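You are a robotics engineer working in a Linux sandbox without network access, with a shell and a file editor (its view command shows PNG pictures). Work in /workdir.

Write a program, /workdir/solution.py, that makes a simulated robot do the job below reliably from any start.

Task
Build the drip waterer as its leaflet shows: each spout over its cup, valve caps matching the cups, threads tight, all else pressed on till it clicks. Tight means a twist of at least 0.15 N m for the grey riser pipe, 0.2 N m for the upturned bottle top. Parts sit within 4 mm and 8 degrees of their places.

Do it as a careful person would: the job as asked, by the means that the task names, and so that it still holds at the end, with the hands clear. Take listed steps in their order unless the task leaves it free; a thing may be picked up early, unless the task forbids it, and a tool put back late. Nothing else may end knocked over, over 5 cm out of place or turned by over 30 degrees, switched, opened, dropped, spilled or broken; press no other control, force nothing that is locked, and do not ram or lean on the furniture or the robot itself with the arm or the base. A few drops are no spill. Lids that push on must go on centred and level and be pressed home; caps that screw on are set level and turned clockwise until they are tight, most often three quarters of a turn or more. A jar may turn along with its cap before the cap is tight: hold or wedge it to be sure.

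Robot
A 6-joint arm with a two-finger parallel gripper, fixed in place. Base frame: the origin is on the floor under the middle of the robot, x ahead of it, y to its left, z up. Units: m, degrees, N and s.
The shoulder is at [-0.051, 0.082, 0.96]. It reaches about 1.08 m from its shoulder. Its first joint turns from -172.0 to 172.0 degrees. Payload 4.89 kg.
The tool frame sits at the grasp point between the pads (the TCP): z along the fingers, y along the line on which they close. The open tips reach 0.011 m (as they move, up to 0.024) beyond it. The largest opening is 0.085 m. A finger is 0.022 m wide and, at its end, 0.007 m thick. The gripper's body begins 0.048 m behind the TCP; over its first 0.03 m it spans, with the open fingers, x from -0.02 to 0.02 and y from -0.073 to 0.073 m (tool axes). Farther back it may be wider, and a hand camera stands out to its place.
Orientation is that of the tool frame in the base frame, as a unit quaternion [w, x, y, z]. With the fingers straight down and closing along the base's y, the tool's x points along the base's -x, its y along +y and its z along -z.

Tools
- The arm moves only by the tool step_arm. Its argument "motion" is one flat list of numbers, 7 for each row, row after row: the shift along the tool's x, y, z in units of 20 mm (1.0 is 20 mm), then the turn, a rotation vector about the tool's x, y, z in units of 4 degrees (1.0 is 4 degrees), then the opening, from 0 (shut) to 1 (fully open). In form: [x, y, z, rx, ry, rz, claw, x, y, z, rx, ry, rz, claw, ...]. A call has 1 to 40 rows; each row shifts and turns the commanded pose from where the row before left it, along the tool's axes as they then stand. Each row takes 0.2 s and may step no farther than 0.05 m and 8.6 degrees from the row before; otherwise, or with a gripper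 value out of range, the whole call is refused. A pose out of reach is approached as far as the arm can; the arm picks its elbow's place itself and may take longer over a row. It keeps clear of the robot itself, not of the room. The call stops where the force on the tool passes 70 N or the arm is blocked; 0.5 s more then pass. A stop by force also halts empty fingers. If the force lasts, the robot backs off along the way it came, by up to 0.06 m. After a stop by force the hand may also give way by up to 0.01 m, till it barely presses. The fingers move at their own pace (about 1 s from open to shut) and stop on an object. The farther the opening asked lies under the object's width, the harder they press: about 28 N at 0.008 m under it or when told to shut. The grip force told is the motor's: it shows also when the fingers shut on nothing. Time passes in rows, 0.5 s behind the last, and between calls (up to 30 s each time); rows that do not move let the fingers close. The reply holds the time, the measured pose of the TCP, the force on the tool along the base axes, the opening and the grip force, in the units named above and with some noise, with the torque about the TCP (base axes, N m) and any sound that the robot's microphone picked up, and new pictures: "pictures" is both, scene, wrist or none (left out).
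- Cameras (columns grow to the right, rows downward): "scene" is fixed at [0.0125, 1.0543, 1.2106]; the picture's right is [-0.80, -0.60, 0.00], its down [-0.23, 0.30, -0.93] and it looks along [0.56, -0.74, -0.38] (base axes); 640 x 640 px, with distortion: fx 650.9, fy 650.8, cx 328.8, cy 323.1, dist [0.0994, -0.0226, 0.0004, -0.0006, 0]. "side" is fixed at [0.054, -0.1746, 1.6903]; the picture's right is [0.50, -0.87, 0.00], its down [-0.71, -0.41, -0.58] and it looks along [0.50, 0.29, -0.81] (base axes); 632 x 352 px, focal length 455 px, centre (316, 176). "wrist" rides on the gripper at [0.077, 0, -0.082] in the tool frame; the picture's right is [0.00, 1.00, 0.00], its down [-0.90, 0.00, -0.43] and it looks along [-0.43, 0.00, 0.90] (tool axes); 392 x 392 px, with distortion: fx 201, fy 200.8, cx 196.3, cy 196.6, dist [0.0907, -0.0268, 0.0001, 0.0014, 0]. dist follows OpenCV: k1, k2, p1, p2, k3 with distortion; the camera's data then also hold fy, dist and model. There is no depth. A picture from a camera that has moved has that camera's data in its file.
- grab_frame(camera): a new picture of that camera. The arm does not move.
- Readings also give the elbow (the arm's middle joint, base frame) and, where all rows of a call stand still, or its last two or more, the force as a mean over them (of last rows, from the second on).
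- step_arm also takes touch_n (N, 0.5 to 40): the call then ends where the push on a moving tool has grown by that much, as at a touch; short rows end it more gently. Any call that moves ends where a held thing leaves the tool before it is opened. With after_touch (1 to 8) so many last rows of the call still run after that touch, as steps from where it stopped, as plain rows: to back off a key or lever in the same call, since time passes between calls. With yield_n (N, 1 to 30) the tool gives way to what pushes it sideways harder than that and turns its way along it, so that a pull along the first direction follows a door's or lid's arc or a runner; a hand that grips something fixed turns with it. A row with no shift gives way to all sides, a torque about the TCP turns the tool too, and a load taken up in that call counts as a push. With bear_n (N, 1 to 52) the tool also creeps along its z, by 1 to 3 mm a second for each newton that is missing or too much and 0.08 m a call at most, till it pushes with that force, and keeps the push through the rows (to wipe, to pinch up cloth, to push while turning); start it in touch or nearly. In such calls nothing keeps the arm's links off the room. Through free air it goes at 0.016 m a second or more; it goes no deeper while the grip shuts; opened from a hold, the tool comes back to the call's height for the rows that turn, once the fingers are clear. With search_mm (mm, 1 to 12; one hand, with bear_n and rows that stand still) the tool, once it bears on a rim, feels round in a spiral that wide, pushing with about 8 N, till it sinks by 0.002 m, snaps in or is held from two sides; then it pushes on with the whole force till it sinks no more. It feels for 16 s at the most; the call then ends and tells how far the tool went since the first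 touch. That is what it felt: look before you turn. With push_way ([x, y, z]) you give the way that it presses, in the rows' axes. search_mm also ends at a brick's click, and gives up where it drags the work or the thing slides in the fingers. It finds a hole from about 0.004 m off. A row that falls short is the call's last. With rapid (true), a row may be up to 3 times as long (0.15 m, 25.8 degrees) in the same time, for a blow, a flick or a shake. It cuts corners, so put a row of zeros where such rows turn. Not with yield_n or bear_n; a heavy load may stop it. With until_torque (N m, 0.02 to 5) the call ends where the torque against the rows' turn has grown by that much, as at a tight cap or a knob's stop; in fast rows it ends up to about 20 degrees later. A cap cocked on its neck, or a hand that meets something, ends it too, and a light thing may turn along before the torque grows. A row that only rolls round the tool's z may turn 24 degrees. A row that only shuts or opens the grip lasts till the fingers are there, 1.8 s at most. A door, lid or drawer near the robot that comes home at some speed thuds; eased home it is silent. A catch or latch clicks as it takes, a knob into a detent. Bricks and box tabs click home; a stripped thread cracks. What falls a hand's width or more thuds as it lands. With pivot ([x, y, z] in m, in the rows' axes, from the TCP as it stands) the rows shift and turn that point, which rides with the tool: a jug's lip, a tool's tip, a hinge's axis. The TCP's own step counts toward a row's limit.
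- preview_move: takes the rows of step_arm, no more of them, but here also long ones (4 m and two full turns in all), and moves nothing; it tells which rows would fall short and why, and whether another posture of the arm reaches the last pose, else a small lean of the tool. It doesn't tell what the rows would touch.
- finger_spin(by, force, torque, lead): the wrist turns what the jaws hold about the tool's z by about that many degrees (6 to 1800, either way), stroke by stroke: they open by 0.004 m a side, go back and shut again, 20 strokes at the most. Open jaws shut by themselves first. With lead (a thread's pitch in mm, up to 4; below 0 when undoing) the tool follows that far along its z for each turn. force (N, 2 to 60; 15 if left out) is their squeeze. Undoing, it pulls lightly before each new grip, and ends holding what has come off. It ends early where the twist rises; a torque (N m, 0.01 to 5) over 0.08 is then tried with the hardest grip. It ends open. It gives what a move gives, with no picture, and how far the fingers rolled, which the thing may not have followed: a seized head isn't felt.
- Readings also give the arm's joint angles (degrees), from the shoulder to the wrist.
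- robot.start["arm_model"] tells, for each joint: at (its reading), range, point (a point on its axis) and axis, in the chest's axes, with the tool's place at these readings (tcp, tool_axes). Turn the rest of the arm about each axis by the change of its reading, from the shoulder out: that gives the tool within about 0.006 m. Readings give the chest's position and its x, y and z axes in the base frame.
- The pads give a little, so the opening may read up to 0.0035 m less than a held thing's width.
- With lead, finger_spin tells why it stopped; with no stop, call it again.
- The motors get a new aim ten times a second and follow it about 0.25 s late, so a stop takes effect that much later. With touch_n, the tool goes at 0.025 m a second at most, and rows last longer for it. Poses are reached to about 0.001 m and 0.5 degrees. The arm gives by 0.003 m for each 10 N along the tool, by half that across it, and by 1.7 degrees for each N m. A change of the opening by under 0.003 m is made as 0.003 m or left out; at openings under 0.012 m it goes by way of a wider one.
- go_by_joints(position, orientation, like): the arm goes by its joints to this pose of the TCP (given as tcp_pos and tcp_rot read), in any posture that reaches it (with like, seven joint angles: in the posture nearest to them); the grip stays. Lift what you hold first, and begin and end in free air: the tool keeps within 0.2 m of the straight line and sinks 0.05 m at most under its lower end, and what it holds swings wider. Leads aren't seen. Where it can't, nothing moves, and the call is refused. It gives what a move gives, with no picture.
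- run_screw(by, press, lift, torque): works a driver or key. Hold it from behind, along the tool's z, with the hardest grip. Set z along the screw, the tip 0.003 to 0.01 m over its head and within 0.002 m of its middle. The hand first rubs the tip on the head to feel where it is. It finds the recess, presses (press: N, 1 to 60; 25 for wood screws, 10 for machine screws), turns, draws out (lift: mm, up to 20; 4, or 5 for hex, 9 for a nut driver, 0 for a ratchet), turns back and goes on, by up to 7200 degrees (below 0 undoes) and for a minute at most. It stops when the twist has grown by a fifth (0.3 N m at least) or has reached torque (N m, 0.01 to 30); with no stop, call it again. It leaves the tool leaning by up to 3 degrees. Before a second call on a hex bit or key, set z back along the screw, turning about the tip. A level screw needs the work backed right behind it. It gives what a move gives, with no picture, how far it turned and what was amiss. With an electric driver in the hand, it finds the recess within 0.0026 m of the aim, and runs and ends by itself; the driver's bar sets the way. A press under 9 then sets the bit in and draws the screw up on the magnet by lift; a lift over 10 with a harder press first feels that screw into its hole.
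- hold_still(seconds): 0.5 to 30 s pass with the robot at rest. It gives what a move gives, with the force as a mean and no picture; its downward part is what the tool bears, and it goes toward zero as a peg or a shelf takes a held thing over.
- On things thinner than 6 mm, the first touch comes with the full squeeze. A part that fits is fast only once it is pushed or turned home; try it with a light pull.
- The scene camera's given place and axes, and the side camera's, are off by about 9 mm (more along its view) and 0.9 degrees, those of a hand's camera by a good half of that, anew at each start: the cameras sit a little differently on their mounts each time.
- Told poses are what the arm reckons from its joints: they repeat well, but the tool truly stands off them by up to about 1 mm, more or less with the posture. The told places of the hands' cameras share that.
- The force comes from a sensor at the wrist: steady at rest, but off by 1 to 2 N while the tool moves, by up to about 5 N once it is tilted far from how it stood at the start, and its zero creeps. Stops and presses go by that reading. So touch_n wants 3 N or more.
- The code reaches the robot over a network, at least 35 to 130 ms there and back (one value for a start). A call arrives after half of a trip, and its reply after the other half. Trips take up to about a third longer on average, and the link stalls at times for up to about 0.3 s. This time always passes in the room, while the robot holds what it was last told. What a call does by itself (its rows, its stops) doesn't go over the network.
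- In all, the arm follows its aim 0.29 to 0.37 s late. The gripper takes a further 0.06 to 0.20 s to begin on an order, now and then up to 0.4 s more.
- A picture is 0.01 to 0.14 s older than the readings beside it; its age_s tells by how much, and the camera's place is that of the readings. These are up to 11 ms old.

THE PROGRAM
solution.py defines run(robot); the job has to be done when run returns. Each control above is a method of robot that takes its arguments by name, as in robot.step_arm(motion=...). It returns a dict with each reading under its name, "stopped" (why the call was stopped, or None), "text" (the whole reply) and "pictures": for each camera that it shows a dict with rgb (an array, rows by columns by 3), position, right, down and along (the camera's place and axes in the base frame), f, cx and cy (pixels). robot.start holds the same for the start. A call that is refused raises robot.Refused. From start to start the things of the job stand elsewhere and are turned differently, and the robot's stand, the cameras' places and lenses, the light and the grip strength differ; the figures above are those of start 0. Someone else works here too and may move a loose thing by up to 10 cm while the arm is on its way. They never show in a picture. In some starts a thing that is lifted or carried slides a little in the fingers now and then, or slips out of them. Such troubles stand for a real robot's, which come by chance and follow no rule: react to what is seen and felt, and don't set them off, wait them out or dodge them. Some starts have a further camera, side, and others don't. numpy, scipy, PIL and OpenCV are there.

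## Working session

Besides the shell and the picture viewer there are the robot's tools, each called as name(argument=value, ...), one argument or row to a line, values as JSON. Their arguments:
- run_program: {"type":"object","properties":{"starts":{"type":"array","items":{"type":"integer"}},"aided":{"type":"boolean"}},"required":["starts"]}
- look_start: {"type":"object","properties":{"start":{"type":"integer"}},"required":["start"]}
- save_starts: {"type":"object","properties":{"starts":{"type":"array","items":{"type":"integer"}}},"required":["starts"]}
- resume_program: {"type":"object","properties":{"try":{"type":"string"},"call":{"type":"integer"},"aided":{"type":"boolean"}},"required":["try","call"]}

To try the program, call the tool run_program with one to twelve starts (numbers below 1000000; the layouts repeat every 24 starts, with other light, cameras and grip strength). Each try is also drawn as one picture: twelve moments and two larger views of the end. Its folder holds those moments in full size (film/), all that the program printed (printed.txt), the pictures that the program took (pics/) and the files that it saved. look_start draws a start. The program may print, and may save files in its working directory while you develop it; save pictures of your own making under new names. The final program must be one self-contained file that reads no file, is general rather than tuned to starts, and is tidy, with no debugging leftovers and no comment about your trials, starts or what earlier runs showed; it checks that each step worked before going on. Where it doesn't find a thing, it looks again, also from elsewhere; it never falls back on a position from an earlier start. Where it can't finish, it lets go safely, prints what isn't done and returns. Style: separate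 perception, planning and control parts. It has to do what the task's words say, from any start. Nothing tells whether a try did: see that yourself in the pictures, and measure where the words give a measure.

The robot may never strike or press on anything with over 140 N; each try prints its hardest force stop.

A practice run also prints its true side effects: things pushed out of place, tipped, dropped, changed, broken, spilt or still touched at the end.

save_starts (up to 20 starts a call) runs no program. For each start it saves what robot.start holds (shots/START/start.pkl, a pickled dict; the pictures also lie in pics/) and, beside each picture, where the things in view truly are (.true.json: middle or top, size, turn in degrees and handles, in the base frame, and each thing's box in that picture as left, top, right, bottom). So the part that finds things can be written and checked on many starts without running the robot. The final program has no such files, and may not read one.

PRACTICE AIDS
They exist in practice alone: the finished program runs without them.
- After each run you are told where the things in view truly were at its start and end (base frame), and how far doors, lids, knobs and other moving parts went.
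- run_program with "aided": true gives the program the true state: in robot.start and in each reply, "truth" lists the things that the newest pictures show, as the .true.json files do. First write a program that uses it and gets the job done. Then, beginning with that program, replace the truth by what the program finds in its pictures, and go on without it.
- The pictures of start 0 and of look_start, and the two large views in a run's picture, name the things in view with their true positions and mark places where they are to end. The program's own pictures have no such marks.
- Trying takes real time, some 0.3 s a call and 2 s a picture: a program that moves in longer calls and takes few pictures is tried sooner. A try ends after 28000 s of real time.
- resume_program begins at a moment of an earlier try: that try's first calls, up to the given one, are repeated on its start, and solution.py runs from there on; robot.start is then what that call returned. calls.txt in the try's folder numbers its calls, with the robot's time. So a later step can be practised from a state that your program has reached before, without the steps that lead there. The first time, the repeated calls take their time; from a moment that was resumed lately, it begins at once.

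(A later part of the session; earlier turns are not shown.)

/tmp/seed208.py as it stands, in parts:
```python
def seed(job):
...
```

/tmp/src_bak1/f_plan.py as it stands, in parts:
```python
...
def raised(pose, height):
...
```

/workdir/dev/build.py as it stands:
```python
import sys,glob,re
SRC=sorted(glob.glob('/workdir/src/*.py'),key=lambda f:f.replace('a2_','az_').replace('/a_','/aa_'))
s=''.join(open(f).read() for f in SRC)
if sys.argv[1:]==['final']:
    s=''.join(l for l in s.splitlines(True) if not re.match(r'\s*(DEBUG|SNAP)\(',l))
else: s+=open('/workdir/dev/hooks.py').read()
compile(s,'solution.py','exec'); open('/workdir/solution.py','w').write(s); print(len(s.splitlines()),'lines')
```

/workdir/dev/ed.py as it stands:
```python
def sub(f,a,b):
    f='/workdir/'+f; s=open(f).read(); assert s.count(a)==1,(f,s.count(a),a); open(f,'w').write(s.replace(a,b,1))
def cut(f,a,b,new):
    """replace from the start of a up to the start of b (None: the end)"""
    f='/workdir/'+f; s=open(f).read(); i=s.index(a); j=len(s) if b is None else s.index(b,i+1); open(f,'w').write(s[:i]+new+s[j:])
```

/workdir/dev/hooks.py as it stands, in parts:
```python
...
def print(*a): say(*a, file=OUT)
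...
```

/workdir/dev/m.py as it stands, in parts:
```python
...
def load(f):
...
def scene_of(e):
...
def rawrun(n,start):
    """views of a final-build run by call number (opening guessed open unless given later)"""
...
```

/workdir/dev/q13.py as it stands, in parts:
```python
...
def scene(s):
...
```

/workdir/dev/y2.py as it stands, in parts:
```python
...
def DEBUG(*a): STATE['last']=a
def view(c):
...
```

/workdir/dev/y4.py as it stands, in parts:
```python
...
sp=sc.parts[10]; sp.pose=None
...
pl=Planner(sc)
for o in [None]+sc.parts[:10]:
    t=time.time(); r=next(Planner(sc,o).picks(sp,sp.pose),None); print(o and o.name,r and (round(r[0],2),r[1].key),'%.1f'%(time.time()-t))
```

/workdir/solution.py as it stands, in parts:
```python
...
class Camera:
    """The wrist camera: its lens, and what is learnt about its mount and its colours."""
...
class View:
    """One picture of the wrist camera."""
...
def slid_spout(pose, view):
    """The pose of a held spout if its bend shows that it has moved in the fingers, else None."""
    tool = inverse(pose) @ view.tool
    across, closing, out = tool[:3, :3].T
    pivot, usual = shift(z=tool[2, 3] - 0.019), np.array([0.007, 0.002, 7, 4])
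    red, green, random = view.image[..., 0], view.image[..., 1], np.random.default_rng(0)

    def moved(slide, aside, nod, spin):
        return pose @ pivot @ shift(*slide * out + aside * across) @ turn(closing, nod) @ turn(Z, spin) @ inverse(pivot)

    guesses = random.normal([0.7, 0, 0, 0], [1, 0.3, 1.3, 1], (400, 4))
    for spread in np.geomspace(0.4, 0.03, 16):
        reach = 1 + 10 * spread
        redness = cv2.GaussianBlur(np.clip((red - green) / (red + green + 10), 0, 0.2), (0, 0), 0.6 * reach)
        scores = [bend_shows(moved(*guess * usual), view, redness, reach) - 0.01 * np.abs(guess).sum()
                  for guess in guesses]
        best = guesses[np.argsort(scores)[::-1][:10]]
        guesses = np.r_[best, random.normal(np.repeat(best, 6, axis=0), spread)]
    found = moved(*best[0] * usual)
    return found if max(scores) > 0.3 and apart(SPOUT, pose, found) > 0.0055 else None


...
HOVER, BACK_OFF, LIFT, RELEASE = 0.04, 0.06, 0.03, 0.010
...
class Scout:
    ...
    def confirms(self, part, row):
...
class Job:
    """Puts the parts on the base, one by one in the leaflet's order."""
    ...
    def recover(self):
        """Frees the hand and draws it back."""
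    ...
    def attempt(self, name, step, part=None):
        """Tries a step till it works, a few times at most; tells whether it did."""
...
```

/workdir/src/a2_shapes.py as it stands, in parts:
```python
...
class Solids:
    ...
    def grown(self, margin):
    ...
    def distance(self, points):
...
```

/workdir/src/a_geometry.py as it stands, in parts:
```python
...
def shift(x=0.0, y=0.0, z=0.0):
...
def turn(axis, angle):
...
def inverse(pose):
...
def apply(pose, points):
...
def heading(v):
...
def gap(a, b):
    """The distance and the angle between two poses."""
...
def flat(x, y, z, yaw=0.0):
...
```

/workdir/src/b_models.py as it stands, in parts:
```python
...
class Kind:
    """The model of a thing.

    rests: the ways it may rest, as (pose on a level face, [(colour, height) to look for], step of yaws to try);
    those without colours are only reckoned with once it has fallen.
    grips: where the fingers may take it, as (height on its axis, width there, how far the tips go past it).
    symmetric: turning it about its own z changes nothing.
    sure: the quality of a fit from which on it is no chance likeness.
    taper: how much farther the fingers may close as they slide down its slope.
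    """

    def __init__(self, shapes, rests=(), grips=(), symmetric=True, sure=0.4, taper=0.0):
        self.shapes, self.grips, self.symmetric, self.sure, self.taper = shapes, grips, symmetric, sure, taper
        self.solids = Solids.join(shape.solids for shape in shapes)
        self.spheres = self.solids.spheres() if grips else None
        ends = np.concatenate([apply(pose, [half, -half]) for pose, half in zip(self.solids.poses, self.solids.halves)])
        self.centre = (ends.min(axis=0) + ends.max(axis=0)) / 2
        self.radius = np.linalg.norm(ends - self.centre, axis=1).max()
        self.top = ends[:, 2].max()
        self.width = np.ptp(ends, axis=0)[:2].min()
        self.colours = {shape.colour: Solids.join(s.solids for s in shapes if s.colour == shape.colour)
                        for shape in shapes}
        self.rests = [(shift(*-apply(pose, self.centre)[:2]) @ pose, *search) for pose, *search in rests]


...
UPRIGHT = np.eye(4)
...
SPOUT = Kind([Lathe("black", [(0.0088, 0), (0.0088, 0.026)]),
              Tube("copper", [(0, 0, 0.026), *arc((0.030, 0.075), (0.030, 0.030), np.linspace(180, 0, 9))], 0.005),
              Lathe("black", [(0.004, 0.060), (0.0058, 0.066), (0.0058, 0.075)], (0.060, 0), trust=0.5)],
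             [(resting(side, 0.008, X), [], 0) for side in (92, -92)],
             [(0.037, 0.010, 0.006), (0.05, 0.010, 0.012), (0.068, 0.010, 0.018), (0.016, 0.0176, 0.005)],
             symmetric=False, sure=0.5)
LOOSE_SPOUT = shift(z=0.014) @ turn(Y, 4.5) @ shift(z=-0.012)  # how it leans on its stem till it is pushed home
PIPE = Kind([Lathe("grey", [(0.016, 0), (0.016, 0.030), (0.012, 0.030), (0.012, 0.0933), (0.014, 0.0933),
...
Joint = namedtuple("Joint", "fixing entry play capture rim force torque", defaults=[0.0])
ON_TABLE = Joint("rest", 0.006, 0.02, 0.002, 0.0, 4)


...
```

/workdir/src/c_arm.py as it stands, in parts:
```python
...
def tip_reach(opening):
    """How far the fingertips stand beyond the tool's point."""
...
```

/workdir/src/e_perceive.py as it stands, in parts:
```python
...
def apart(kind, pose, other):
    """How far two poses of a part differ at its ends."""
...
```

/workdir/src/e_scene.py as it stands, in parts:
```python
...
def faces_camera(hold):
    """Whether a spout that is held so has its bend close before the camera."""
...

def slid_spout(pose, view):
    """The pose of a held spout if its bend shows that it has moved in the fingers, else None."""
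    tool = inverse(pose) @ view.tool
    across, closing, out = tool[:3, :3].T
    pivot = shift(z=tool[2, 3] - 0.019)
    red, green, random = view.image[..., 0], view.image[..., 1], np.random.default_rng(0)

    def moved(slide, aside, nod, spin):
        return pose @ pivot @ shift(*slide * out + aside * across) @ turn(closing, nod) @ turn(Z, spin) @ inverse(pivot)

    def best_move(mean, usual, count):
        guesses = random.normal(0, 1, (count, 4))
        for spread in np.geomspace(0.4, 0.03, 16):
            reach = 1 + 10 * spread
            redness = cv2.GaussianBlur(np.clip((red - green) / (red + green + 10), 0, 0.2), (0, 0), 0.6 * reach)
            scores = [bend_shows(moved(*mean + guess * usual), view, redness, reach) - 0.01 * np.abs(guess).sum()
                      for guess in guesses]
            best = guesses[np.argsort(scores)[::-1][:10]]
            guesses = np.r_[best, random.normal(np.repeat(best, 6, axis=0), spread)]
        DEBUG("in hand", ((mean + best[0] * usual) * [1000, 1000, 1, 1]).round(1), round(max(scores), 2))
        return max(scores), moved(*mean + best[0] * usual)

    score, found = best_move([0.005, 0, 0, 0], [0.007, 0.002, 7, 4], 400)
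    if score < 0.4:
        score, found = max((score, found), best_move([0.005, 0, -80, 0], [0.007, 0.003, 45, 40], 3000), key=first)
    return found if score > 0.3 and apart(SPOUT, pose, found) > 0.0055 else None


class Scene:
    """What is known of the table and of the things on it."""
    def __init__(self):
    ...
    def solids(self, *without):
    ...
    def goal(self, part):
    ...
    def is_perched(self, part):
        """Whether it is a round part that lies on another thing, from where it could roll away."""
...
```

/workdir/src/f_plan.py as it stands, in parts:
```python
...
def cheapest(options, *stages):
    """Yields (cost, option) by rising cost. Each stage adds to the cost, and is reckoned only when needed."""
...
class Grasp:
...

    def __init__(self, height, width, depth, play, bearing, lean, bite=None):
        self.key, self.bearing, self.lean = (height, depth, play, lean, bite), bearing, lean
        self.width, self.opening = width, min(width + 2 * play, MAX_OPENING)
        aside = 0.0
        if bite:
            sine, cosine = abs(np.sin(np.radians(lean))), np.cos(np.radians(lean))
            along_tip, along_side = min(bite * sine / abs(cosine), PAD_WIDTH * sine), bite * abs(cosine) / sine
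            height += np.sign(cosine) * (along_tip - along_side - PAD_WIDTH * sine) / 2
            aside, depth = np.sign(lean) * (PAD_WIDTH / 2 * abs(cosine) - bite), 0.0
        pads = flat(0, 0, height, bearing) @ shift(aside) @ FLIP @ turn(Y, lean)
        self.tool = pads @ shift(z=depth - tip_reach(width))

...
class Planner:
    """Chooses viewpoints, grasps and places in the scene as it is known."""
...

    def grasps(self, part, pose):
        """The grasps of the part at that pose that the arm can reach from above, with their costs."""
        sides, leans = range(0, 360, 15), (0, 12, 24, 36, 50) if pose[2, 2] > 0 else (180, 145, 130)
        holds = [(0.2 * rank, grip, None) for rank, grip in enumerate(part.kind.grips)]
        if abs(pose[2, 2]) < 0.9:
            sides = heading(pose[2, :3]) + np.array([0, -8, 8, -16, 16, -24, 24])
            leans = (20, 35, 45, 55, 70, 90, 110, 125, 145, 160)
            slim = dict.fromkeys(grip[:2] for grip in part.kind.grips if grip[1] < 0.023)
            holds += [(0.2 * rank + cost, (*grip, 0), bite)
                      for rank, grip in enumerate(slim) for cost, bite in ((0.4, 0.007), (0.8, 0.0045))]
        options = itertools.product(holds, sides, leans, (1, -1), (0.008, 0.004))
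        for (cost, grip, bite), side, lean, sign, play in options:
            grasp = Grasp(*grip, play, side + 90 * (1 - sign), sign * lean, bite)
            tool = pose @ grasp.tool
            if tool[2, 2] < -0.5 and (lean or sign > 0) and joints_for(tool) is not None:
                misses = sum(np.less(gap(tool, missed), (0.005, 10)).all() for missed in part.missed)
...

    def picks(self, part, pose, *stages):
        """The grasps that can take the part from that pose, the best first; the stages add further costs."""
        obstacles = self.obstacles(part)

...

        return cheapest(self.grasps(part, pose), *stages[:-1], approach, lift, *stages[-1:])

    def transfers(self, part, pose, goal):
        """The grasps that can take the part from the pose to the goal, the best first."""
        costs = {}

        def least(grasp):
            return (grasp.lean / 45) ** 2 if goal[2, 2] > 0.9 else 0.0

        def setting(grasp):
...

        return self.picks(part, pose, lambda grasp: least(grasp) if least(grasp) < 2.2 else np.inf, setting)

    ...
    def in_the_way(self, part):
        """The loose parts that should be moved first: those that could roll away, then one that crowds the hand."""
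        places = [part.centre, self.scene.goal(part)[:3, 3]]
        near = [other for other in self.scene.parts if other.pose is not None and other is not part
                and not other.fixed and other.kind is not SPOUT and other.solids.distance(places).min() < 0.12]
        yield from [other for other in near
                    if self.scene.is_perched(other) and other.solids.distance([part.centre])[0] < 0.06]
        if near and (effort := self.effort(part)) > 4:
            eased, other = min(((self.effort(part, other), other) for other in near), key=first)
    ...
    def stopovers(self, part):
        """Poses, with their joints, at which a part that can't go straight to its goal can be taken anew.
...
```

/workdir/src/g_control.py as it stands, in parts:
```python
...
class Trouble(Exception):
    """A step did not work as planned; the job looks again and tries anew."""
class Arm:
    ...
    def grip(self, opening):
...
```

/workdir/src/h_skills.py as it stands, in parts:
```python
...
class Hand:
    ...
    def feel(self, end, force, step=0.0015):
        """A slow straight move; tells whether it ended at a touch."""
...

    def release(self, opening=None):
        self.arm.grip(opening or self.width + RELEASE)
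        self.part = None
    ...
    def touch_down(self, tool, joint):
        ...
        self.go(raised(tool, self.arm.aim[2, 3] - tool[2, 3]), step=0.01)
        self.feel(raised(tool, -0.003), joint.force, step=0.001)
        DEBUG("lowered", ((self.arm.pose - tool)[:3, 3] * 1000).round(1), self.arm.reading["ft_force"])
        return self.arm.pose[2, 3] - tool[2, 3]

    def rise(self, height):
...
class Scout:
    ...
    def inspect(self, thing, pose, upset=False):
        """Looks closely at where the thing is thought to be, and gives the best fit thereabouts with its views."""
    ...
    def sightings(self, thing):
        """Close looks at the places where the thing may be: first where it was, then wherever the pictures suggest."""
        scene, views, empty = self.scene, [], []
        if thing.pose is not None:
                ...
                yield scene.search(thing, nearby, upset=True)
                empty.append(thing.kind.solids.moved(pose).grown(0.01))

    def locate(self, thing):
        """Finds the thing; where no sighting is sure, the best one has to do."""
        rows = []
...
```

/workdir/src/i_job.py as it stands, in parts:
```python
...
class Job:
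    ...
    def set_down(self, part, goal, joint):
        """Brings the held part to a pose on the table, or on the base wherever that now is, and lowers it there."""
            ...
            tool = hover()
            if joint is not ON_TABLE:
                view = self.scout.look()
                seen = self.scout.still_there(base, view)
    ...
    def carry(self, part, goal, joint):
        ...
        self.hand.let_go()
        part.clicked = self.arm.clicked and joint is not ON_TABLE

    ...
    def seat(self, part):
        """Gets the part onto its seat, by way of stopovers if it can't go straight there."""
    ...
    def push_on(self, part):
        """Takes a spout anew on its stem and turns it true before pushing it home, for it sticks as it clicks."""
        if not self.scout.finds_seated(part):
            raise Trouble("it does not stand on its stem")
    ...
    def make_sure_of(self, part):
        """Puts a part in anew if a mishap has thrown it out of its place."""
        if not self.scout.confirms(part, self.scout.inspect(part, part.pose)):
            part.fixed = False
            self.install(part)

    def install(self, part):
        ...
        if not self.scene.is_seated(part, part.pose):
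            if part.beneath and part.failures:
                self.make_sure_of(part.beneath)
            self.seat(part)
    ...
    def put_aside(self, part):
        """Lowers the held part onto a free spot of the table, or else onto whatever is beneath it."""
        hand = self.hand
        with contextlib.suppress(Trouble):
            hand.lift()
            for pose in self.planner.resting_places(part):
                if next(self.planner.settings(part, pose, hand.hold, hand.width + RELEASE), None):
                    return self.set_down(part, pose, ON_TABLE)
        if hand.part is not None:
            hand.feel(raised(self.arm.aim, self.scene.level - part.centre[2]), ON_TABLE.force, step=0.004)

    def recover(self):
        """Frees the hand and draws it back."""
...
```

```bash
cd /workdir; cp /tmp/src_bak9/e_scene.py src/e_scene.py; python - <<'E'
exec(open('dev/ed.py').read())
# --- seeing the held spout
sub('src/e_scene.py','''def slid_spout(pose, view):
    """The pose of a held spout if its bend shows that it has moved in the fingers, else None."""
''','''def held_spout(pose, view):
    """The pose of a held spout: the given one, another if its bend shows a slide, or None if it has swung away."""
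''')
sub('src/e_scene.py','''    return found if max(scores) > 0.3 and apart(SPOUT, pose, found) > 0.0055 else None
''','''    if max(scores) > 0.25 and apart(SPOUT, pose, found) < 0.0055:
        return pose
    return found if max(scores) > 0.42 else None
''')
sub('src/h_skills.py','''        hand = self.hand
        watched = hand.part.kind is SPOUT and faces_camera(hand.hold)
        pose = slid_spout(view.tool @ hand.hold, view) if watched else None
        if pose is not None:
            hand.part.pose, hand.hold = pose, inverse(view.tool) @ pose
        return pose is not None
''','''        hand = self.hand
        if hand.part.kind is not SPOUT or not faces_camera(hand.hold):
            return False
        expected = view.tool @ hand.hold
        pose = held_spout(expected, view)
        if pose is None:
            hand.doubt_hold("it has swung round in the fingers")
        hand.part.pose, hand.hold = pose, inverse(view.tool) @ pose
        return pose is not expected
''')
sub('src/h_skills.py','''    def release(self, opening=None):
''','''    def doubt_hold(self, reason):
        """Calls the step off. A spout is reckoned to hang from the fingertips, as its weight would swing it."""
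        part, tips = self.part, shift(z=tip_reach(self.width) - 0.006)
        if part.kind is SPOUT:
            holds = (tips @ turn(Y, angle) @ inverse(tips) @ self.hold for angle in range(0, 360, 10))
            self.hold = min(holds, key=lambda hold: apply(self.arm.pose @ hold, part.kind.centre)[2])
            part.pose = self.arm.pose @ self.hold
        raise Trouble(reason)

    def release(self, opening=None):
''')
sub('src/h_skills.py','''        self.feel(raised(tool, -0.003), joint.force, step=0.001)
        DEBUG("lowered", ((self.arm.pose - tool)[:3, 3] * 1000).round(1), self.arm.reading["ft_force"])
        return self.arm.pose[2, 3] - tool[2, 3]
''','''        touched = self.feel(raised(tool, -joint.entry if joint.fixing == "lay" else -0.003), joint.force, step=0.001)
        height = self.arm.pose[2, 3] - tool[2, 3]
        DEBUG("lowered", ((self.arm.pose - tool)[:3, 3] * 1000).round(1), self.arm.reading["ft_force"])
        if not touched and height < -0.0025 and joint.fixing != "lay":
            self.doubt_hold("it meets nothing at its seat")
        return height
''')
sub('src/b_models.py','''ON_TABLE = Joint("rest", 0.006, 0.02, 0.002, 0.0, 4)
''','''ON_TABLE = Joint("lay", 0.006, 0.02, 0.002, 0.0, 4)
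ON_TABLE_BY_FEEL = ON_TABLE._replace(entry=0.04, play=0.1)
''')
sub('src/i_job.py','''            if joint is not ON_TABLE:
                view''','''            if joint.fixing != "lay":
                view''')
sub('src/i_job.py','''self.arm.clicked and joint is not ON_TABLE''','''self.arm.clicked and joint.fixing != "lay"''')
sub('src/i_job.py','''                    return self.set_down(part, pose, ON_TABLE)
''','''                    return self.set_down(part, pose, ON_TABLE_BY_FEEL)
''')
# --- the part beneath is hidden while this one stands on it
sub('src/i_job.py','''            if part.beneath and part.failures:
''','''            if part.beneath and part.failures and gap(part.pose, self.scene.goal(part))[0] > 0.04:
''')
sub('src/h_skills.py','''        """Close looks at the places where the thing may be: first where it was, then wherever the pictures suggest."""
''','''        """Close looks at where the thing may be: where it was, wherever the pictures suggest, and last at its seat."""
''')
sub('src/h_skills.py','''                empty.append(thing.kind.solids.moved(pose).grown(0.01))
''','''                empty.append(thing.kind.solids.moved(pose).grown(0.01))
        if thing.upset:
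            yield self.inspect(thing, scene.goal(thing))
''')
# --- grasps on the bend
sub('src/b_models.py','''    symmetric: turning it''','''    limbs: where else they may take it if it lies wedged, as (frame with its z along the limb, grip in that frame).
    symmetric: turning it''')
sub('src/b_models.py','''    def __init__(self, shapes, rests=(), grips=(), symmetric=True, sure=0.4, taper=0.0):
        self.shapes, self.grips, self.symmetric, self.sure, self.taper = shapes, grips, symmetric, sure, taper
''','''    def __init__(self, shapes, rests=(), grips=(), limbs=(), symmetric=True, sure=0.4, taper=0.0):
        self.shapes, self.grips, self.limbs = shapes, grips, limbs
        self.symmetric, self.sure, self.taper = symmetric, sure, taper
''')
sub('src/b_models.py','''(0.016, 0.0176, 0.005)],
             symmetric''','''(0.016, 0.0176, 0.005)],
             [(shift(0.030, 0, 0.075) @ turn(Y, angle) @ shift(-0.030), (0, 0.011, 0.004)) for angle in range(30, 181, 30)],
             symmetric''')
sub('src/f_plan.py','''    def __init__(self, height, width, depth, play, bearing, lean, bite=None):
        self.key, self.bearing, self.lean = (height, depth, play, lean, bite), bearing, lean
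''','''    def __init__(self, height, width, depth, play, bearing, lean, bite=None, limb=UPRIGHT):
        self.key, self.bearing, self.lean = (height, depth, play, lean, bite, *limb[:3, 3]), bearing, lean
        self.is_exact = limb is UPRIGHT
''')
sub('src/f_plan.py','''        pads = flat(0, 0, height, bearing) @ shift(aside)''','''        pads = limb @ flat(0, 0, height, bearing) @ shift(aside)''')
sub('src/f_plan.py','''    def grasps(self, part, pose):
        """The grasps of the part at that pose that the arm can reach from above, with their costs."""
        sides, leans = range(0, 360, 15), (0, 12, 24, 36, 50) if pose[2, 2] > 0 else (180, 145, 130)
        holds = [(0.2 * rank, grip, None) for rank, grip in enumerate(part.kind.grips)]
        if abs(pose[2, 2]) < 0.9:
            sides = heading(pose[2, :3]) + np.array([0, -8, 8, -16, 16, -24, 24])
            leans = (20, 35, 45, 55, 70, 90, 110, 125, 145, 160)
            slim = dict.fromkeys(grip[:2] for grip in part.kind.grips if grip[1] < 0.023)
''','''    def grasps(self, part, pose, limb, grips):
        """The grasps of that limb of the part at that pose that the arm can reach from above, with their costs."""
        up = (pose @ limb)[2, :3]
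        sides, leans = range(0, 360, 15), (0, 12, 24, 36, 50) if up[2] > 0 else (180, 145, 130)
        holds = [(0.2 * rank, grip, None) for rank, grip in enumerate(grips)]
        if abs(up[2]) < 0.9:
            sides = heading(up) + np.array([0, -8, 8, -16, 16, -24, 24])
            leans = (20, 35, 45, 55, 70, 90, 110, 125, 145, 160)
            slim = dict.fromkeys(grip[:2] for grip in grips if grip[1] < 0.023)
''')
sub('src/f_plan.py','''sign * lean, bite)
''','''sign * lean, bite, limb)
''')
sub('src/f_plan.py','''    def picks(self, part, pose, *stages):
        """The grasps that can take the part from that pose, the best first; the stages add further costs."""
''','''    def picks(self, part, pose, *stages, exact=False):
        """The grasps that can take the part from that pose, the best first; the stages add further costs.

        Those on its limbs come last, and will not do where it has to be held exactly.
        """
''')
sub('src/f_plan.py','''        return cheapest(self.grasps(part, pose), *stages[:-1], approach, lift, *stages[-1:])
''','''        stages = *stages[:-1], approach, lift, *stages[-1:]
        yield from cheapest(self.grasps(part, pose, UPRIGHT, part.kind.grips), *stages)
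        if not exact:
            options = (self.grasps(part, pose, limb, [grip]) for limb, grip in part.kind.limbs)
            yield from cheapest(itertools.chain.from_iterable(options), *stages)
''')
sub('src/f_plan.py','''        self.is_exact = limb is UPRIGHT
''','')
sub('src/f_plan.py','''        costs = {}

        def least(grasp):
            return (grasp.lean / 45) ** 2 if goal[2, 2] > 0.9 else 0.0
''','''        costs, upright = {}, goal[2, 2] > 0.9

        def least(grasp):
            return upright * (grasp.lean / 45) ** 2
''')
sub('src/f_plan.py','''if least(grasp) < 2.2 else np.inf, setting)''','''if least(grasp) < 2.2 else np.inf, setting,
                          exact=upright)''')
E
cat >> dev/y4.py <<'E'
E
python - <<'E'
s=open('/workdir/dev/y4.py').read()
s=s[:s.index('for o in [None]')]+'''
t=time.time()
for c,g in itertools.islice(pl.picks(sp,sp.pose),6): print(round(c,2),np.round(np.array(g.key,float),4),round(g.bearing))
print('%.1f'%(time.time()-t)); t=time.time()
r=next(pl.stopovers(sp),None); print(r,'%.1f'%(time.time()-t))
t=time.time(); print(list(pl.in_the_way(sp)),'%.1f'%(time.time()-t))
'''
open('/workdir/dev/y5.py','w').write(s)
E
python dev/y5.py
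```

```text
[[ 0.6329 -0.0204  0.774   0.0105]
 [ 0.7716  0.099  -0.6283  0.0301]
 [-0.0638  0.9949  0.0784  0.0271]
 [ 0.      0.      0.      1.    ]]
7.7 [  0.      0.      0.004 -70.      0.007   0.06    0.      0.075] 258
7.88 [ 0.     0.     0.004 70.     0.007  0.06   0.     0.075] 78
10.22 [  0.       0.       0.004  -70.       0.0045   0.06     0.       0.075 ] 250
10.41 [ 0.      0.      0.004  70.      0.0045  0.06    0.      0.075 ] 70
10.92 [  0.       0.       0.008  -70.       0.0045   0.06     0.       0.075 ] 250
11.11 [ 0.      0.      0.008  70.      0.0045  0.06    0.      0.075 ] 70
18.5
(array([[ 0.6014, -0.0243,  0.7985,  0.474 ],
       [ 0.7964,  0.0981, -0.5968, -0.3449],
       [-0.0638,  0.9949,  0.0784,  0.7276],
       [ 0.    ,  0.    ,  0.    ,  1.    ]]), Joint(fixing='lay', entry=0.006, play=0.02, capture=0.002, rim=0.0, force=4, torque=0.0)) 376.5
[] 0.0
```

```bash
cd /workdir; cat runs/054_start250/printed.txt | head -12; cat runs/051_start226/printed.txt; cat > dev/y6.py <<'E'
exec(open('/workdir/dev/m.py').read())
x=pickle.load(open('/tmp/s250.pkl','rb')); print(type(x),[type(i) for i in x])
E
python dev/y6.py; head -12 dev/w3.py; python dev/wp.py 54 250 44-62 4 330
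```

```text
bottle top: the fingers met something
bottle top: there is no way to take it
bottle top: there is no way to take it
bottle top: there is no way to take it
bottle top: the fingers did not get hold of it
bottle top: there is no way to take it
bottle top: there is no way to take it
strainer: there is no way to take it
strainer: there is no way to take it
strainer: there is no way to take it
strainer: there is no way to take it
strainer: there is no way to take it
red cup: it is not to be seen in its place
The waterer is built.
<class 'tuple'> [<class 'numpy.ndarray'>, <class 'numpy.float64'>, <class 'numpy.ndarray'>, <class 'numpy.ndarray'>, <class 'list'>]
exec(open('/workdir/dev/m.py').read())
calls,pic=rawrun(54,250)
print([c for c in calls if c<90])
cam,V,sc=resurvey(calls,pic,sum(c<=62 for c in calls))
print('level',sc.level,'base',sc.base.pose[:3,3],heading(sc.base.pose[:3,0]),sc.base.quality)
print(cam.correction[:3,3]*1000, Rotation.from_matrix(cam.correction[:3,:3]).as_rotvec(degrees=True))
for t in sc.things: print(t.name,round(t.quality,2),None if t.pose is None else t.centre.round(4))
pickle.dump((cam.correction,sc.level,sc.low,sc.high,[t.pose for t in sc.things]),open('/tmp/s250.pkl','wb'))
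ims=[overlay(sc,v,1) for v in V[-6:]]
tile([cv2.resize(overlay(sc,v,2),(520,520),interpolation=cv2.INTER_AREA) for v in V[-6:]],3)
```

View /workdir/v/a.png

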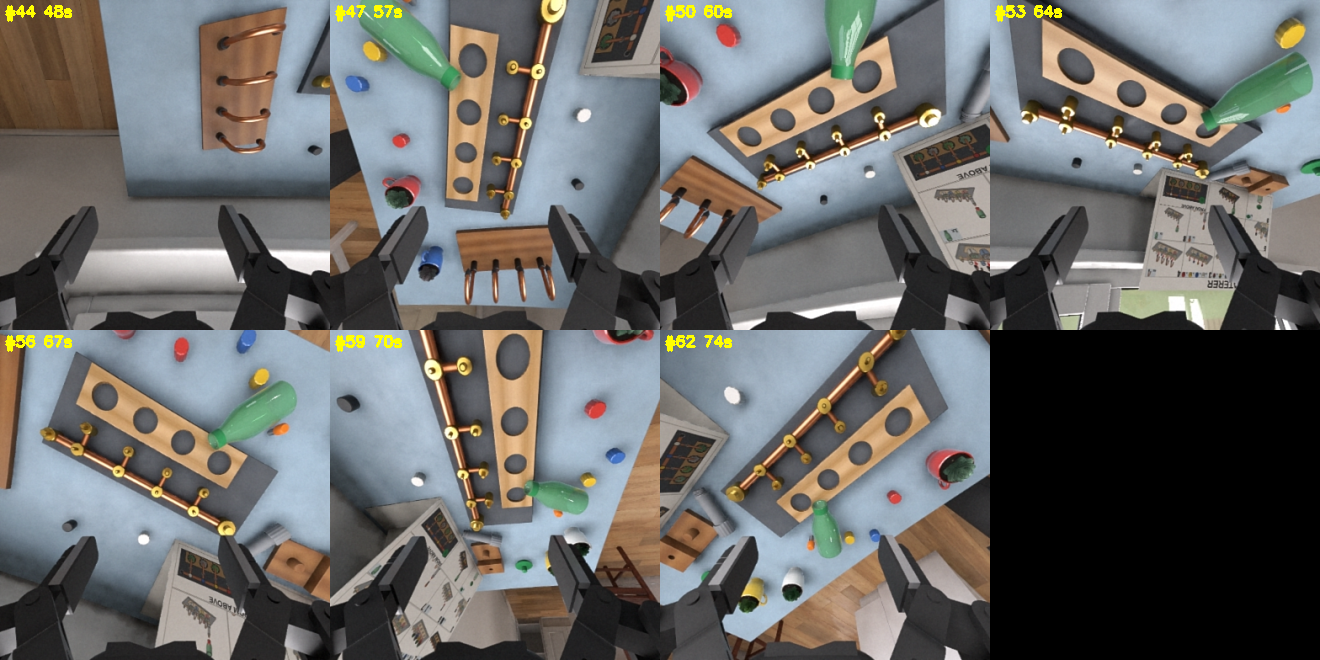

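```bash
cd /workdir; python - <<'E'
exec(open('dev/ed.py').read())
sub('src/f_plan.py','''        """The loose parts that should be moved first: those that could roll away, then one that crowds the hand."""
        places = [part.centre, self.scene.goal(part)[:3, 3]]
        near = [other for other in self.scene.parts if other.pose is not None and other is not part
                and not other.fixed and other.kind is not SPOUT and other.solids.distance(places).min() < 0.12]
        yield from [other for other in near
                    if self.scene.is_perched(other) and other.solids.distance([part.centre])[0] < 0.06]
''','''        """The loose parts to be moved first: those at the goal or apt to roll away, then one that crowds the hand."""
        goal, spheres = self.scene.goal(part), part.kind.spheres
        near = [other for other in self.scene.parts if other.pose is not None and other is not part and not other.fixed
                and other.kind is not SPOUT and other.solids.distance([part.centre, goal[:3, 3]]).min() < 0.12]
        yield from [other for other in near
                    if (other.solids.distance(apply(goal, spheres[:, :3])) - spheres[:, 3]).min() < 0.003
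                    or self.scene.is_perched(other) and other.solids.distance([part.centre])[0] < 0.06]
''')
E
cat > dev/y6.py <<'E'
exec(open('/workdir/dev/m.py').read())
def report(sc,tag):
    out=[]
    for p in sc.parts:
        goal,sp=sc.goal(p),p.kind.spheres
        for o in sc.parts[sc.parts.index(p)+1:]:
            if o.pose is not None and o.kind is not SPOUT:
                d=(o.solids.distance(apply(goal,sp[:,:3]))-sp[:,3]).min()
                if d<0.012: out.append((p.name,o.name,round(d*1000,1)))
    print(tag,out)
corr,l,lo,hi,poses=pickle.load(open('/tmp/s250.pkl','rb')); sc=Scene(); sc.level,sc.low,sc.high=l,lo,hi
for t,p in zip(sc.things,poses): t.pose=p
report(sc,250)
pl=Planner(sc); print([o.name for o in pl.in_the_way(sc.parts[0])]); print(next(pl.stopovers(sc.parts[-2])))
for f in sorted(glob.glob('/workdir/runs/03[01]_start*/log.pkl')):
    L=pickle.load(open(f,'rb')); e=next(e for e in L if 'install' in e['by'] or 'take' in e['by'] or 'finds_seated' in e['by'])
    report(scene_of(e),int(f.split('start')[1].split('/')[0])%24)
E
python dev/y6.py
```

```text
250 [('red cup', 'bottle top', np.float64(-8.9))]
['bottle top']
(array([[ 0.    ,  0.5023,  0.8647,  0.531 ],
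       [-0.    ,  0.8647, -0.5023, -0.2736],
       [-1.    ,  0.    ,  0.    ,  0.7481],
       [ 0.    ,  0.    ,  0.    ,  1.    ]]), Joint(fixing='lay', entry=0.006, play=0.02, capture=0.002, rim=0.0, force=4, torque=0.0))
12 []
1 []
2 []
5 []
7 []
9 []
10 [('red cup', 'bottle top', np.float64(-8.9))]
13 []
17 []
20 []
21 []
23 []
9 []
0 []
3 []
4 []
6 []
8 []
11 []
12 []
14 []
15 []
16 []
19 []
```

```bash
cd /workdir; cat > dev/y7.py <<'E'
exec(open('/workdir/dev/m.py').read())
corr,tab,poses=pickle.load(open('/tmp/s249.pkl','rb'))
print('\n\ndef seed(job):')
print('    sc = job.scene; sc.level, sc.low, sc.high = %r, np.array(%r), np.array(%r)'%(float(tab[0]),tab[1].tolist(),tab[2].tolist()))
print('    job.scout.camera.correction = np.array(%r)'%corr.tolist())
print('    for t, p in zip(sc.things, %r): t.pose = None if p is None else np.array(p)'%[None if p is None else p.tolist() for p in poses])
print('    job.arm.asked = job.arm.opening')
E
python dev/y7.py > dev/seed249.py
cat > dev/x_swung.py <<'E'


def resumed(self):
    seed(self); sc, hand = self.scene, self.hand
    for p in sc.parts[:10]: p.pose = sc.goal(p); p.fixed = p.clicked = True
    blue, white = sc.parts[10:12]
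    a, b = sorted((blue.pose, white.pose), key=lambda p: p[0, 3])
    blue.pose, white.pose = a, b
    if self.arm.opening < 0.012:
        hold = np.array([[0.9451,0.2524,0.2078,-0.0071],[0.2579,-0.9662,0.0008,0.0002],[0.2009,0.0528,-0.9782,0.0529],[0,0,0,1]])
        hold[:3, :3] = Rotation.from_matrix(hold[:3, :3]).as_matrix()
        hand.part, hand.hold, hand.origin, hand.width, self.arm.asked = blue, hold, blue.pose, self.arm.opening, 0
        try: self.set_down(blue, sc.goal(blue), blue.joint); print('WAS SET DOWN')
        except Trouble as t: print('first:', t); blue.failures = 1; self.recover()
    else:
        blue.pose, blue.failures = sc.goal(blue), 1
    for part in (blue, white): self.attempt(part.name, functools.partial(self.install, part), part)
Job.run = resumed
E
python - <<'E'
exec(open('/workdir/dev/m.py').read())
calls,pic=rawrun(54,249)
corr,tab,poses=pickle.load(open('/tmp/s249.pkl','rb')); cam=Camera(pic(calls[0])); cam.correction=corr
print((View(cam,pic(452),0.026).tool@shift(z=BACK_OFF))[:3,3], [p[:3,3] for p in poses[12:16]])
E
python dev/build.py; cat dev/seed249.py dev/x_swung.py >> solution.py
```

```text
[ 0.6929 -0.1996  0.7848] [array([ 0.8115, -0.1954,  0.7315]), array([ 0.7516, -0.1955,  0.7315]), array([ 0.6917, -0.1955,  0.7315]), array([ 0.6317, -0.1954,  0.7315])]
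2512 lines
```

```bash
cd /workdir; sed -i 's/blue.pose, white.pose = a, b/blue.pose, white.pose = b, a/' dev/x_swung.py; python dev/build.py; cat dev/seed249.py dev/x_swung.py >> solution.py
```

```text
2512 lines
```

resume_program(
  try="054_start249",
  call=459,
)

```text
start 249: the program ran to its end; ended at 1006 s after 114 calls; force stops 0; side effects: none; picture: runs/055_start249/film.png
truly, at the start (base frame, m): slate waterer base middle [0.648, 0.169, 0.749], turned -92.0 degrees; red succulent cup middle [0.487, -0.084, 0.757], turned -81.0 degrees; orange strainer middle [0.56, 0.598, 0.74], turned -174.0 degrees; blue succulent cup middle [0.476, -0.194, 0.757], turned -115.0 degrees; white succulent cup middle [0.568, 0.491, 0.757], turned 126.0 degrees; yellow succulent cup middle [0.455, 0.559, 0.757], turned 80.0 degrees; blue valve cap middle [0.523, 0.409, 0.73], turned 176.0 degrees; yellow valve cap middle [0.821, 0.172, 0.73], turned 69.0 degrees; copper spout middle [0.692, -0.166, 0.787], turned -180.0 degrees; copper spout middle [0.632, -0.166, 0.787], turned -180.0 degrees; copper spout middle [0.752, -0.166, 0.787], turned -180.0 degrees; white valve cap middle [0.492, 0.267, 0.73], turned -8.0 degrees; copper spout middle [0.812, -0.165, 0.787], turned -180.0 degrees; black drain cap middle [0.405, 0.28, 0.73], turned -28.0 degrees; grey riser pipe middle [0.427, 0.343, 0.735], turned 8.0 degrees; red valve cap middle [0.479, 0.115, 0.73], turned 116.0 degrees
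truly, at the end (base frame, m): slate waterer base middle [0.648, 0.169, 0.749], turned -92.0 degrees; red succulent cup middle [0.603, 0.261, 0.775], turned -155.0 degrees; orange strainer middle [0.56, 0.598, 0.74], turned -174.0 degrees; blue succulent cup middle [0.596, 0.112, 0.775], turned -156.0 degrees; white succulent cup middle [0.578, 0.048, 0.778], turned -141.0 degrees; yellow succulent cup middle [0.599, 0.187, 0.775], turned -153.0 degrees; blue valve cap middle [0.702, 0.112, 0.775], turned 145.0 degrees; yellow valve cap middle [0.705, 0.187, 0.775], turned 65.0 degrees; copper spout middle [0.632, 0.04, 0.82], turned -93.0 degrees; copper spout middle [0.635, 0.114, 0.82], turned -92.0 degrees; copper spout middle [0.638, 0.189, 0.82], turned -92.0 degrees; white valve cap middle [0.699, 0.037, 0.775], turned -23.0 degrees; copper spout middle [0.641, 0.265, 0.82], turned -93.0 degrees; black drain cap middle [0.405, 0.28, 0.73], turned -28.0 degrees; grey riser pipe middle [0.427, 0.343, 0.735], turned 8.0 degrees; red valve cap middle [0.708, 0.262, 0.775], turned 125.0 degrees
END ['drain cap', 'riser pipe', 'strainer', 'bottle top', 'lid'] robot 1006s real 211s cpu 12s pics 23
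```

```bash
cd /workdir; cut -c1-170 runs/055_start249/debug.txt | head -70; ls runs/055_start249/film
```

```text
  790s #3 checked 0.61 0.64 0.4
  790s #3 check base [-0.3  0.3  0. ] 
  790s #3 in hand [ 23.5   2.6 -25.6  13.9] 0.24 60.4
first: it has swung round in the fingers
  827s #10 lowered [  1.   -0.7 -21.4] [1.3, 0.5, 1.7]
  830s #12 ===== blue cup's spout
  843s #21 confirm blue cup's spout 0.72 moved [ 0.0003 -0.0006  0.    ] 
  848s #23 grasp (0.037, 0.006, 0.008, 0, None, 0.0, 0.0, 0.0) 180
  848s #24 checked 0.46 0.53 1.6
  848s #24 check blue cup's spout [0. 0. 0.] 
  854s #27 gripped 0.0101 0.01
  856s #28 weight blue cup's spout 1.3
  856s #28 weight blue cup's spout 1.3
  862s #31 checked 0.61 0.63 0.3
  862s #31 check base [-0.2  0.1  0. ] 
  862s #31 in hand [-1.7  0.  -5.6  0.6] 0.64 7.4
  872s #35 lowered [ 1.3 -0.4  3.1] [2.2, 0.3, 0.7]
  872s #36 TEXT heard: snap
  874s #36 pushed 22 [0.6665 0.1127 0.8189] ['snap']
  878s #39 checked 0.61 0.62 1.0
  878s #39 check blue cup's spout [0. 0. 0.] 
  878s #39 ===== white cup's spout
  891s #48 confirm white cup's spout 0.0 moved [0. 0. 0.] 
  891s #48 searched for white cup's spout 0.6 [[0.439, -0.898, -0.035], [0.479, -0.327, 0.728]]
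  903s #57 confirm white cup's spout 0.58 moved [0.0002 0.0001 0.    ] 
  903s #57 stopover white cup's spout [[0.0, 0.0, 1.0], [0.661, 0.038, 0.764]]
  910s #59 grasp (0.037, 0, 0.008, -45, 0.0045, 0.0, 0.0, 0.0) 268.939288488437
  910s #60 checked 0.48 0.55 1.2
  910s #60 check white cup's spout [0. 0. 0.] 
  916s #63 gripped 0.0101 0.01
  917s #64 weight white cup's spout 0.2
  917s #64 weight white cup's spout 0.2
  929s #68 checked 0.59 0.6 0.3
  929s #68 check base [-0.3 -0.1  0. ] 
  934s #70 lowered [ 0.   0.9 11.8] [2.1, -1.6, -1.5]
  940s #73 lowered [ 0.7 -0.8 14.9] [2.7, -1.2, -1.2]
  945s #76 lowered [-0.5  0.4 12.1] [3.8, -0.5, -1.4]
  949s #79 lowered [ 0.3  0.7 14.2] [3.1, -0.6, -1.3]
  956s #82 lowered [-0.2 -1.1  2.7] [2.1, -1.5, 0.1]
  974s #93 confirm white cup's spout 0.73 moved [ 0.0008 -0.0014 -0.0006] 
  986s #102 confirm white cup's spout 0.68 moved [-0.0003  0.      0.    ] 
  989s #104 grasp (0.037, 0.006, 0.008, 0, None, 0.0, 0.0, 0.0) 180
  989s #105 checked 0.37 0.38 1.7
  989s #105 check white cup's spout [0. 0. 0.] 
  995s #108 gripped 0.0101 0.01
  998s #110 pushed 22 [0.6607 0.0378 0.8219] []
  998s #111 TEXT heard: snap
  1002s #111 pushed 40 [0.6605 0.0379 0.8204] ['snap']
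  1006s #114 checked 0.39 0.57 1.0
  1006s #114 check white cup's spout [-0.2  1.   0. ] 
END ['drain cap', 'riser pipe', 'strainer', 'bottle top', 'lid'] robot 1006s real 211s cpu 12s pics 23
00_0s.png
01_39s.png
02_67s.png
03_118s.png
04_172s.png
05_247s.png
06_316s.png
07_447s.png
08_615s.png
09_802s.png
10_895s.png
11_1006s.png
```

View /workdir/runs/055_start249/film.png

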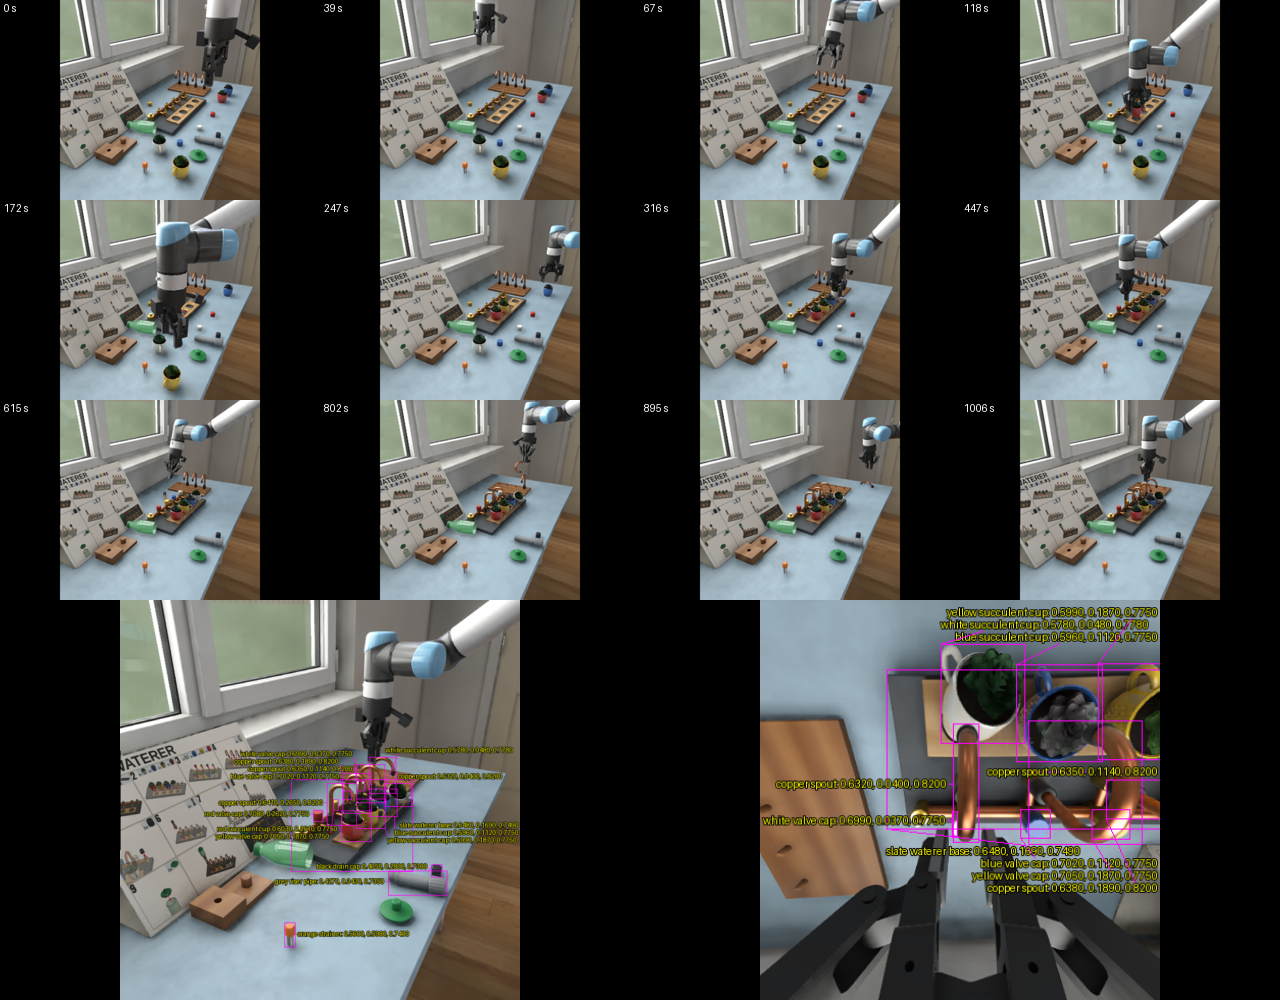

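```bash
cd /workdir; python dev/wp.py 54 249 380-459 5 260
```

```text
(no output)
```

View /workdir/v/a.png

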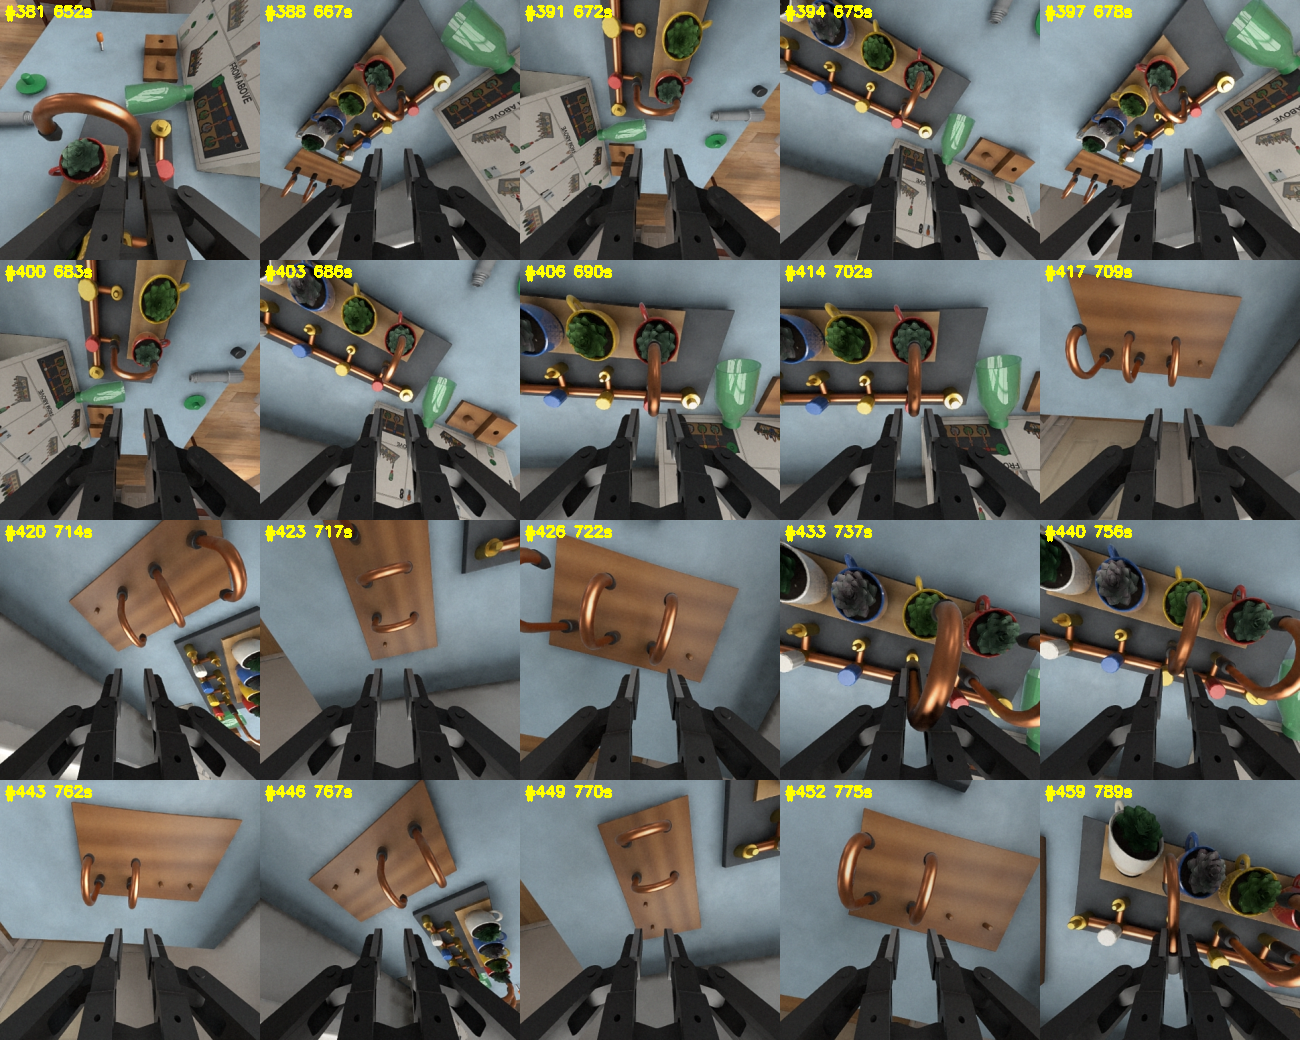

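```bash
cd /workdir; python - <<'E'
exec(open('dev/ed.py').read())
sub('src/i_job.py','''        if not self.scout.confirms(part, self.scout.inspect(part, part.pose)):
            part.fixed = False
            self.install(part)
''','''        if not (part.fixed and self.scout.confirms(part, self.scout.inspect(part, part.pose))):
            part.fixed, part.failures = False, part.failures + 1
            self.install(part)

    def may_have_upset(self, part):
        """Whether a mishap may have upset the part that this one is to cover, and that is still open to view."""
        if part.kind is SPOUT:
            return any(other.failures for other in self.scene.parts)
        return part.beneath and part.failures and gap(part.pose, self.scene.goal(part))[0] > 0.04
''')
sub('src/i_job.py','''            if part.beneath and part.failures and gap(part.pose, self.scene.goal(part))[0] > 0.04:
                self.make_sure_of(part.beneath)
''','''            if self.may_have_upset(part):
                self.make_sure_of(part.after)
''')
E
python dev/build.py; cat dev/seed249.py dev/x_swung.py >> solution.py
```

```text
2518 lines
```

resume_program(
  try="054_start249",
  call=487,
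)

```text
start 249: the program ran to its end; ended at 1555 s after 397 calls; force stops 0; side effects: none; picture: runs/056_start249/film.png
truly, at the start (base frame, m): slate waterer base middle [0.648, 0.169, 0.749], turned -92.0 degrees; red succulent cup middle [0.487, -0.084, 0.757], turned -81.0 degrees; orange strainer middle [0.56, 0.598, 0.74], turned -174.0 degrees; blue succulent cup middle [0.476, -0.194, 0.757], turned -115.0 degrees; white succulent cup middle [0.568, 0.491, 0.757], turned 126.0 degrees; yellow succulent cup middle [0.455, 0.559, 0.757], turned 80.0 degrees; blue valve cap middle [0.523, 0.409, 0.73], turned 176.0 degrees; yellow valve cap middle [0.821, 0.172, 0.73], turned 69.0 degrees; copper spout middle [0.692, -0.166, 0.787], turned -180.0 degrees; copper spout middle [0.632, -0.166, 0.787], turned -180.0 degrees; copper spout middle [0.752, -0.166, 0.787], turned -180.0 degrees; white valve cap middle [0.492, 0.267, 0.73], turned -8.0 degrees; copper spout middle [0.812, -0.165, 0.787], turned -180.0 degrees; black drain cap middle [0.405, 0.28, 0.73], turned -28.0 degrees; grey riser pipe middle [0.427, 0.343, 0.735], turned 8.0 degrees; red valve cap middle [0.479, 0.115, 0.73], turned 116.0 degrees
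truly, at the end (base frame, m): slate waterer base middle [0.648, 0.169, 0.749], turned -92.0 degrees; red succulent cup middle [0.603, 0.261, 0.775], turned -155.0 degrees; orange strainer middle [0.56, 0.598, 0.74], turned -174.0 degrees; blue succulent cup middle [0.596, 0.112, 0.775], turned -157.0 degrees; white succulent cup middle [0.578, 0.048, 0.778], turned -141.0 degrees; yellow succulent cup middle [0.599, 0.187, 0.775], turned -153.0 degrees; blue valve cap middle [0.702, 0.112, 0.775], turned 152.0 degrees; yellow valve cap middle [0.705, 0.187, 0.775], turned 65.0 degrees; copper spout middle [0.528, -0.342, 0.727], turned -36.0 degrees; copper spout middle [0.635, 0.114, 0.82], turned -92.0 degrees; copper spout middle [0.638, 0.189, 0.82], turned -92.0 degrees; white valve cap middle [0.699, 0.037, 0.775], turned -23.0 degrees; copper spout middle [0.641, 0.265, 0.82], turned -93.0 degrees; black drain cap middle [0.405, 0.28, 0.73], turned -28.0 degrees; grey riser pipe middle [0.427, 0.343, 0.735], turned 8.0 degrees; red valve cap middle [0.708, 0.262, 0.775], turned 125.0 degrees
END ['white cup', "white cup's spout", 'drain cap', 'riser pipe', 'strainer', 'bottle top', 'lid'] robot 1555s real 966s cpu 546s pics 121
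```

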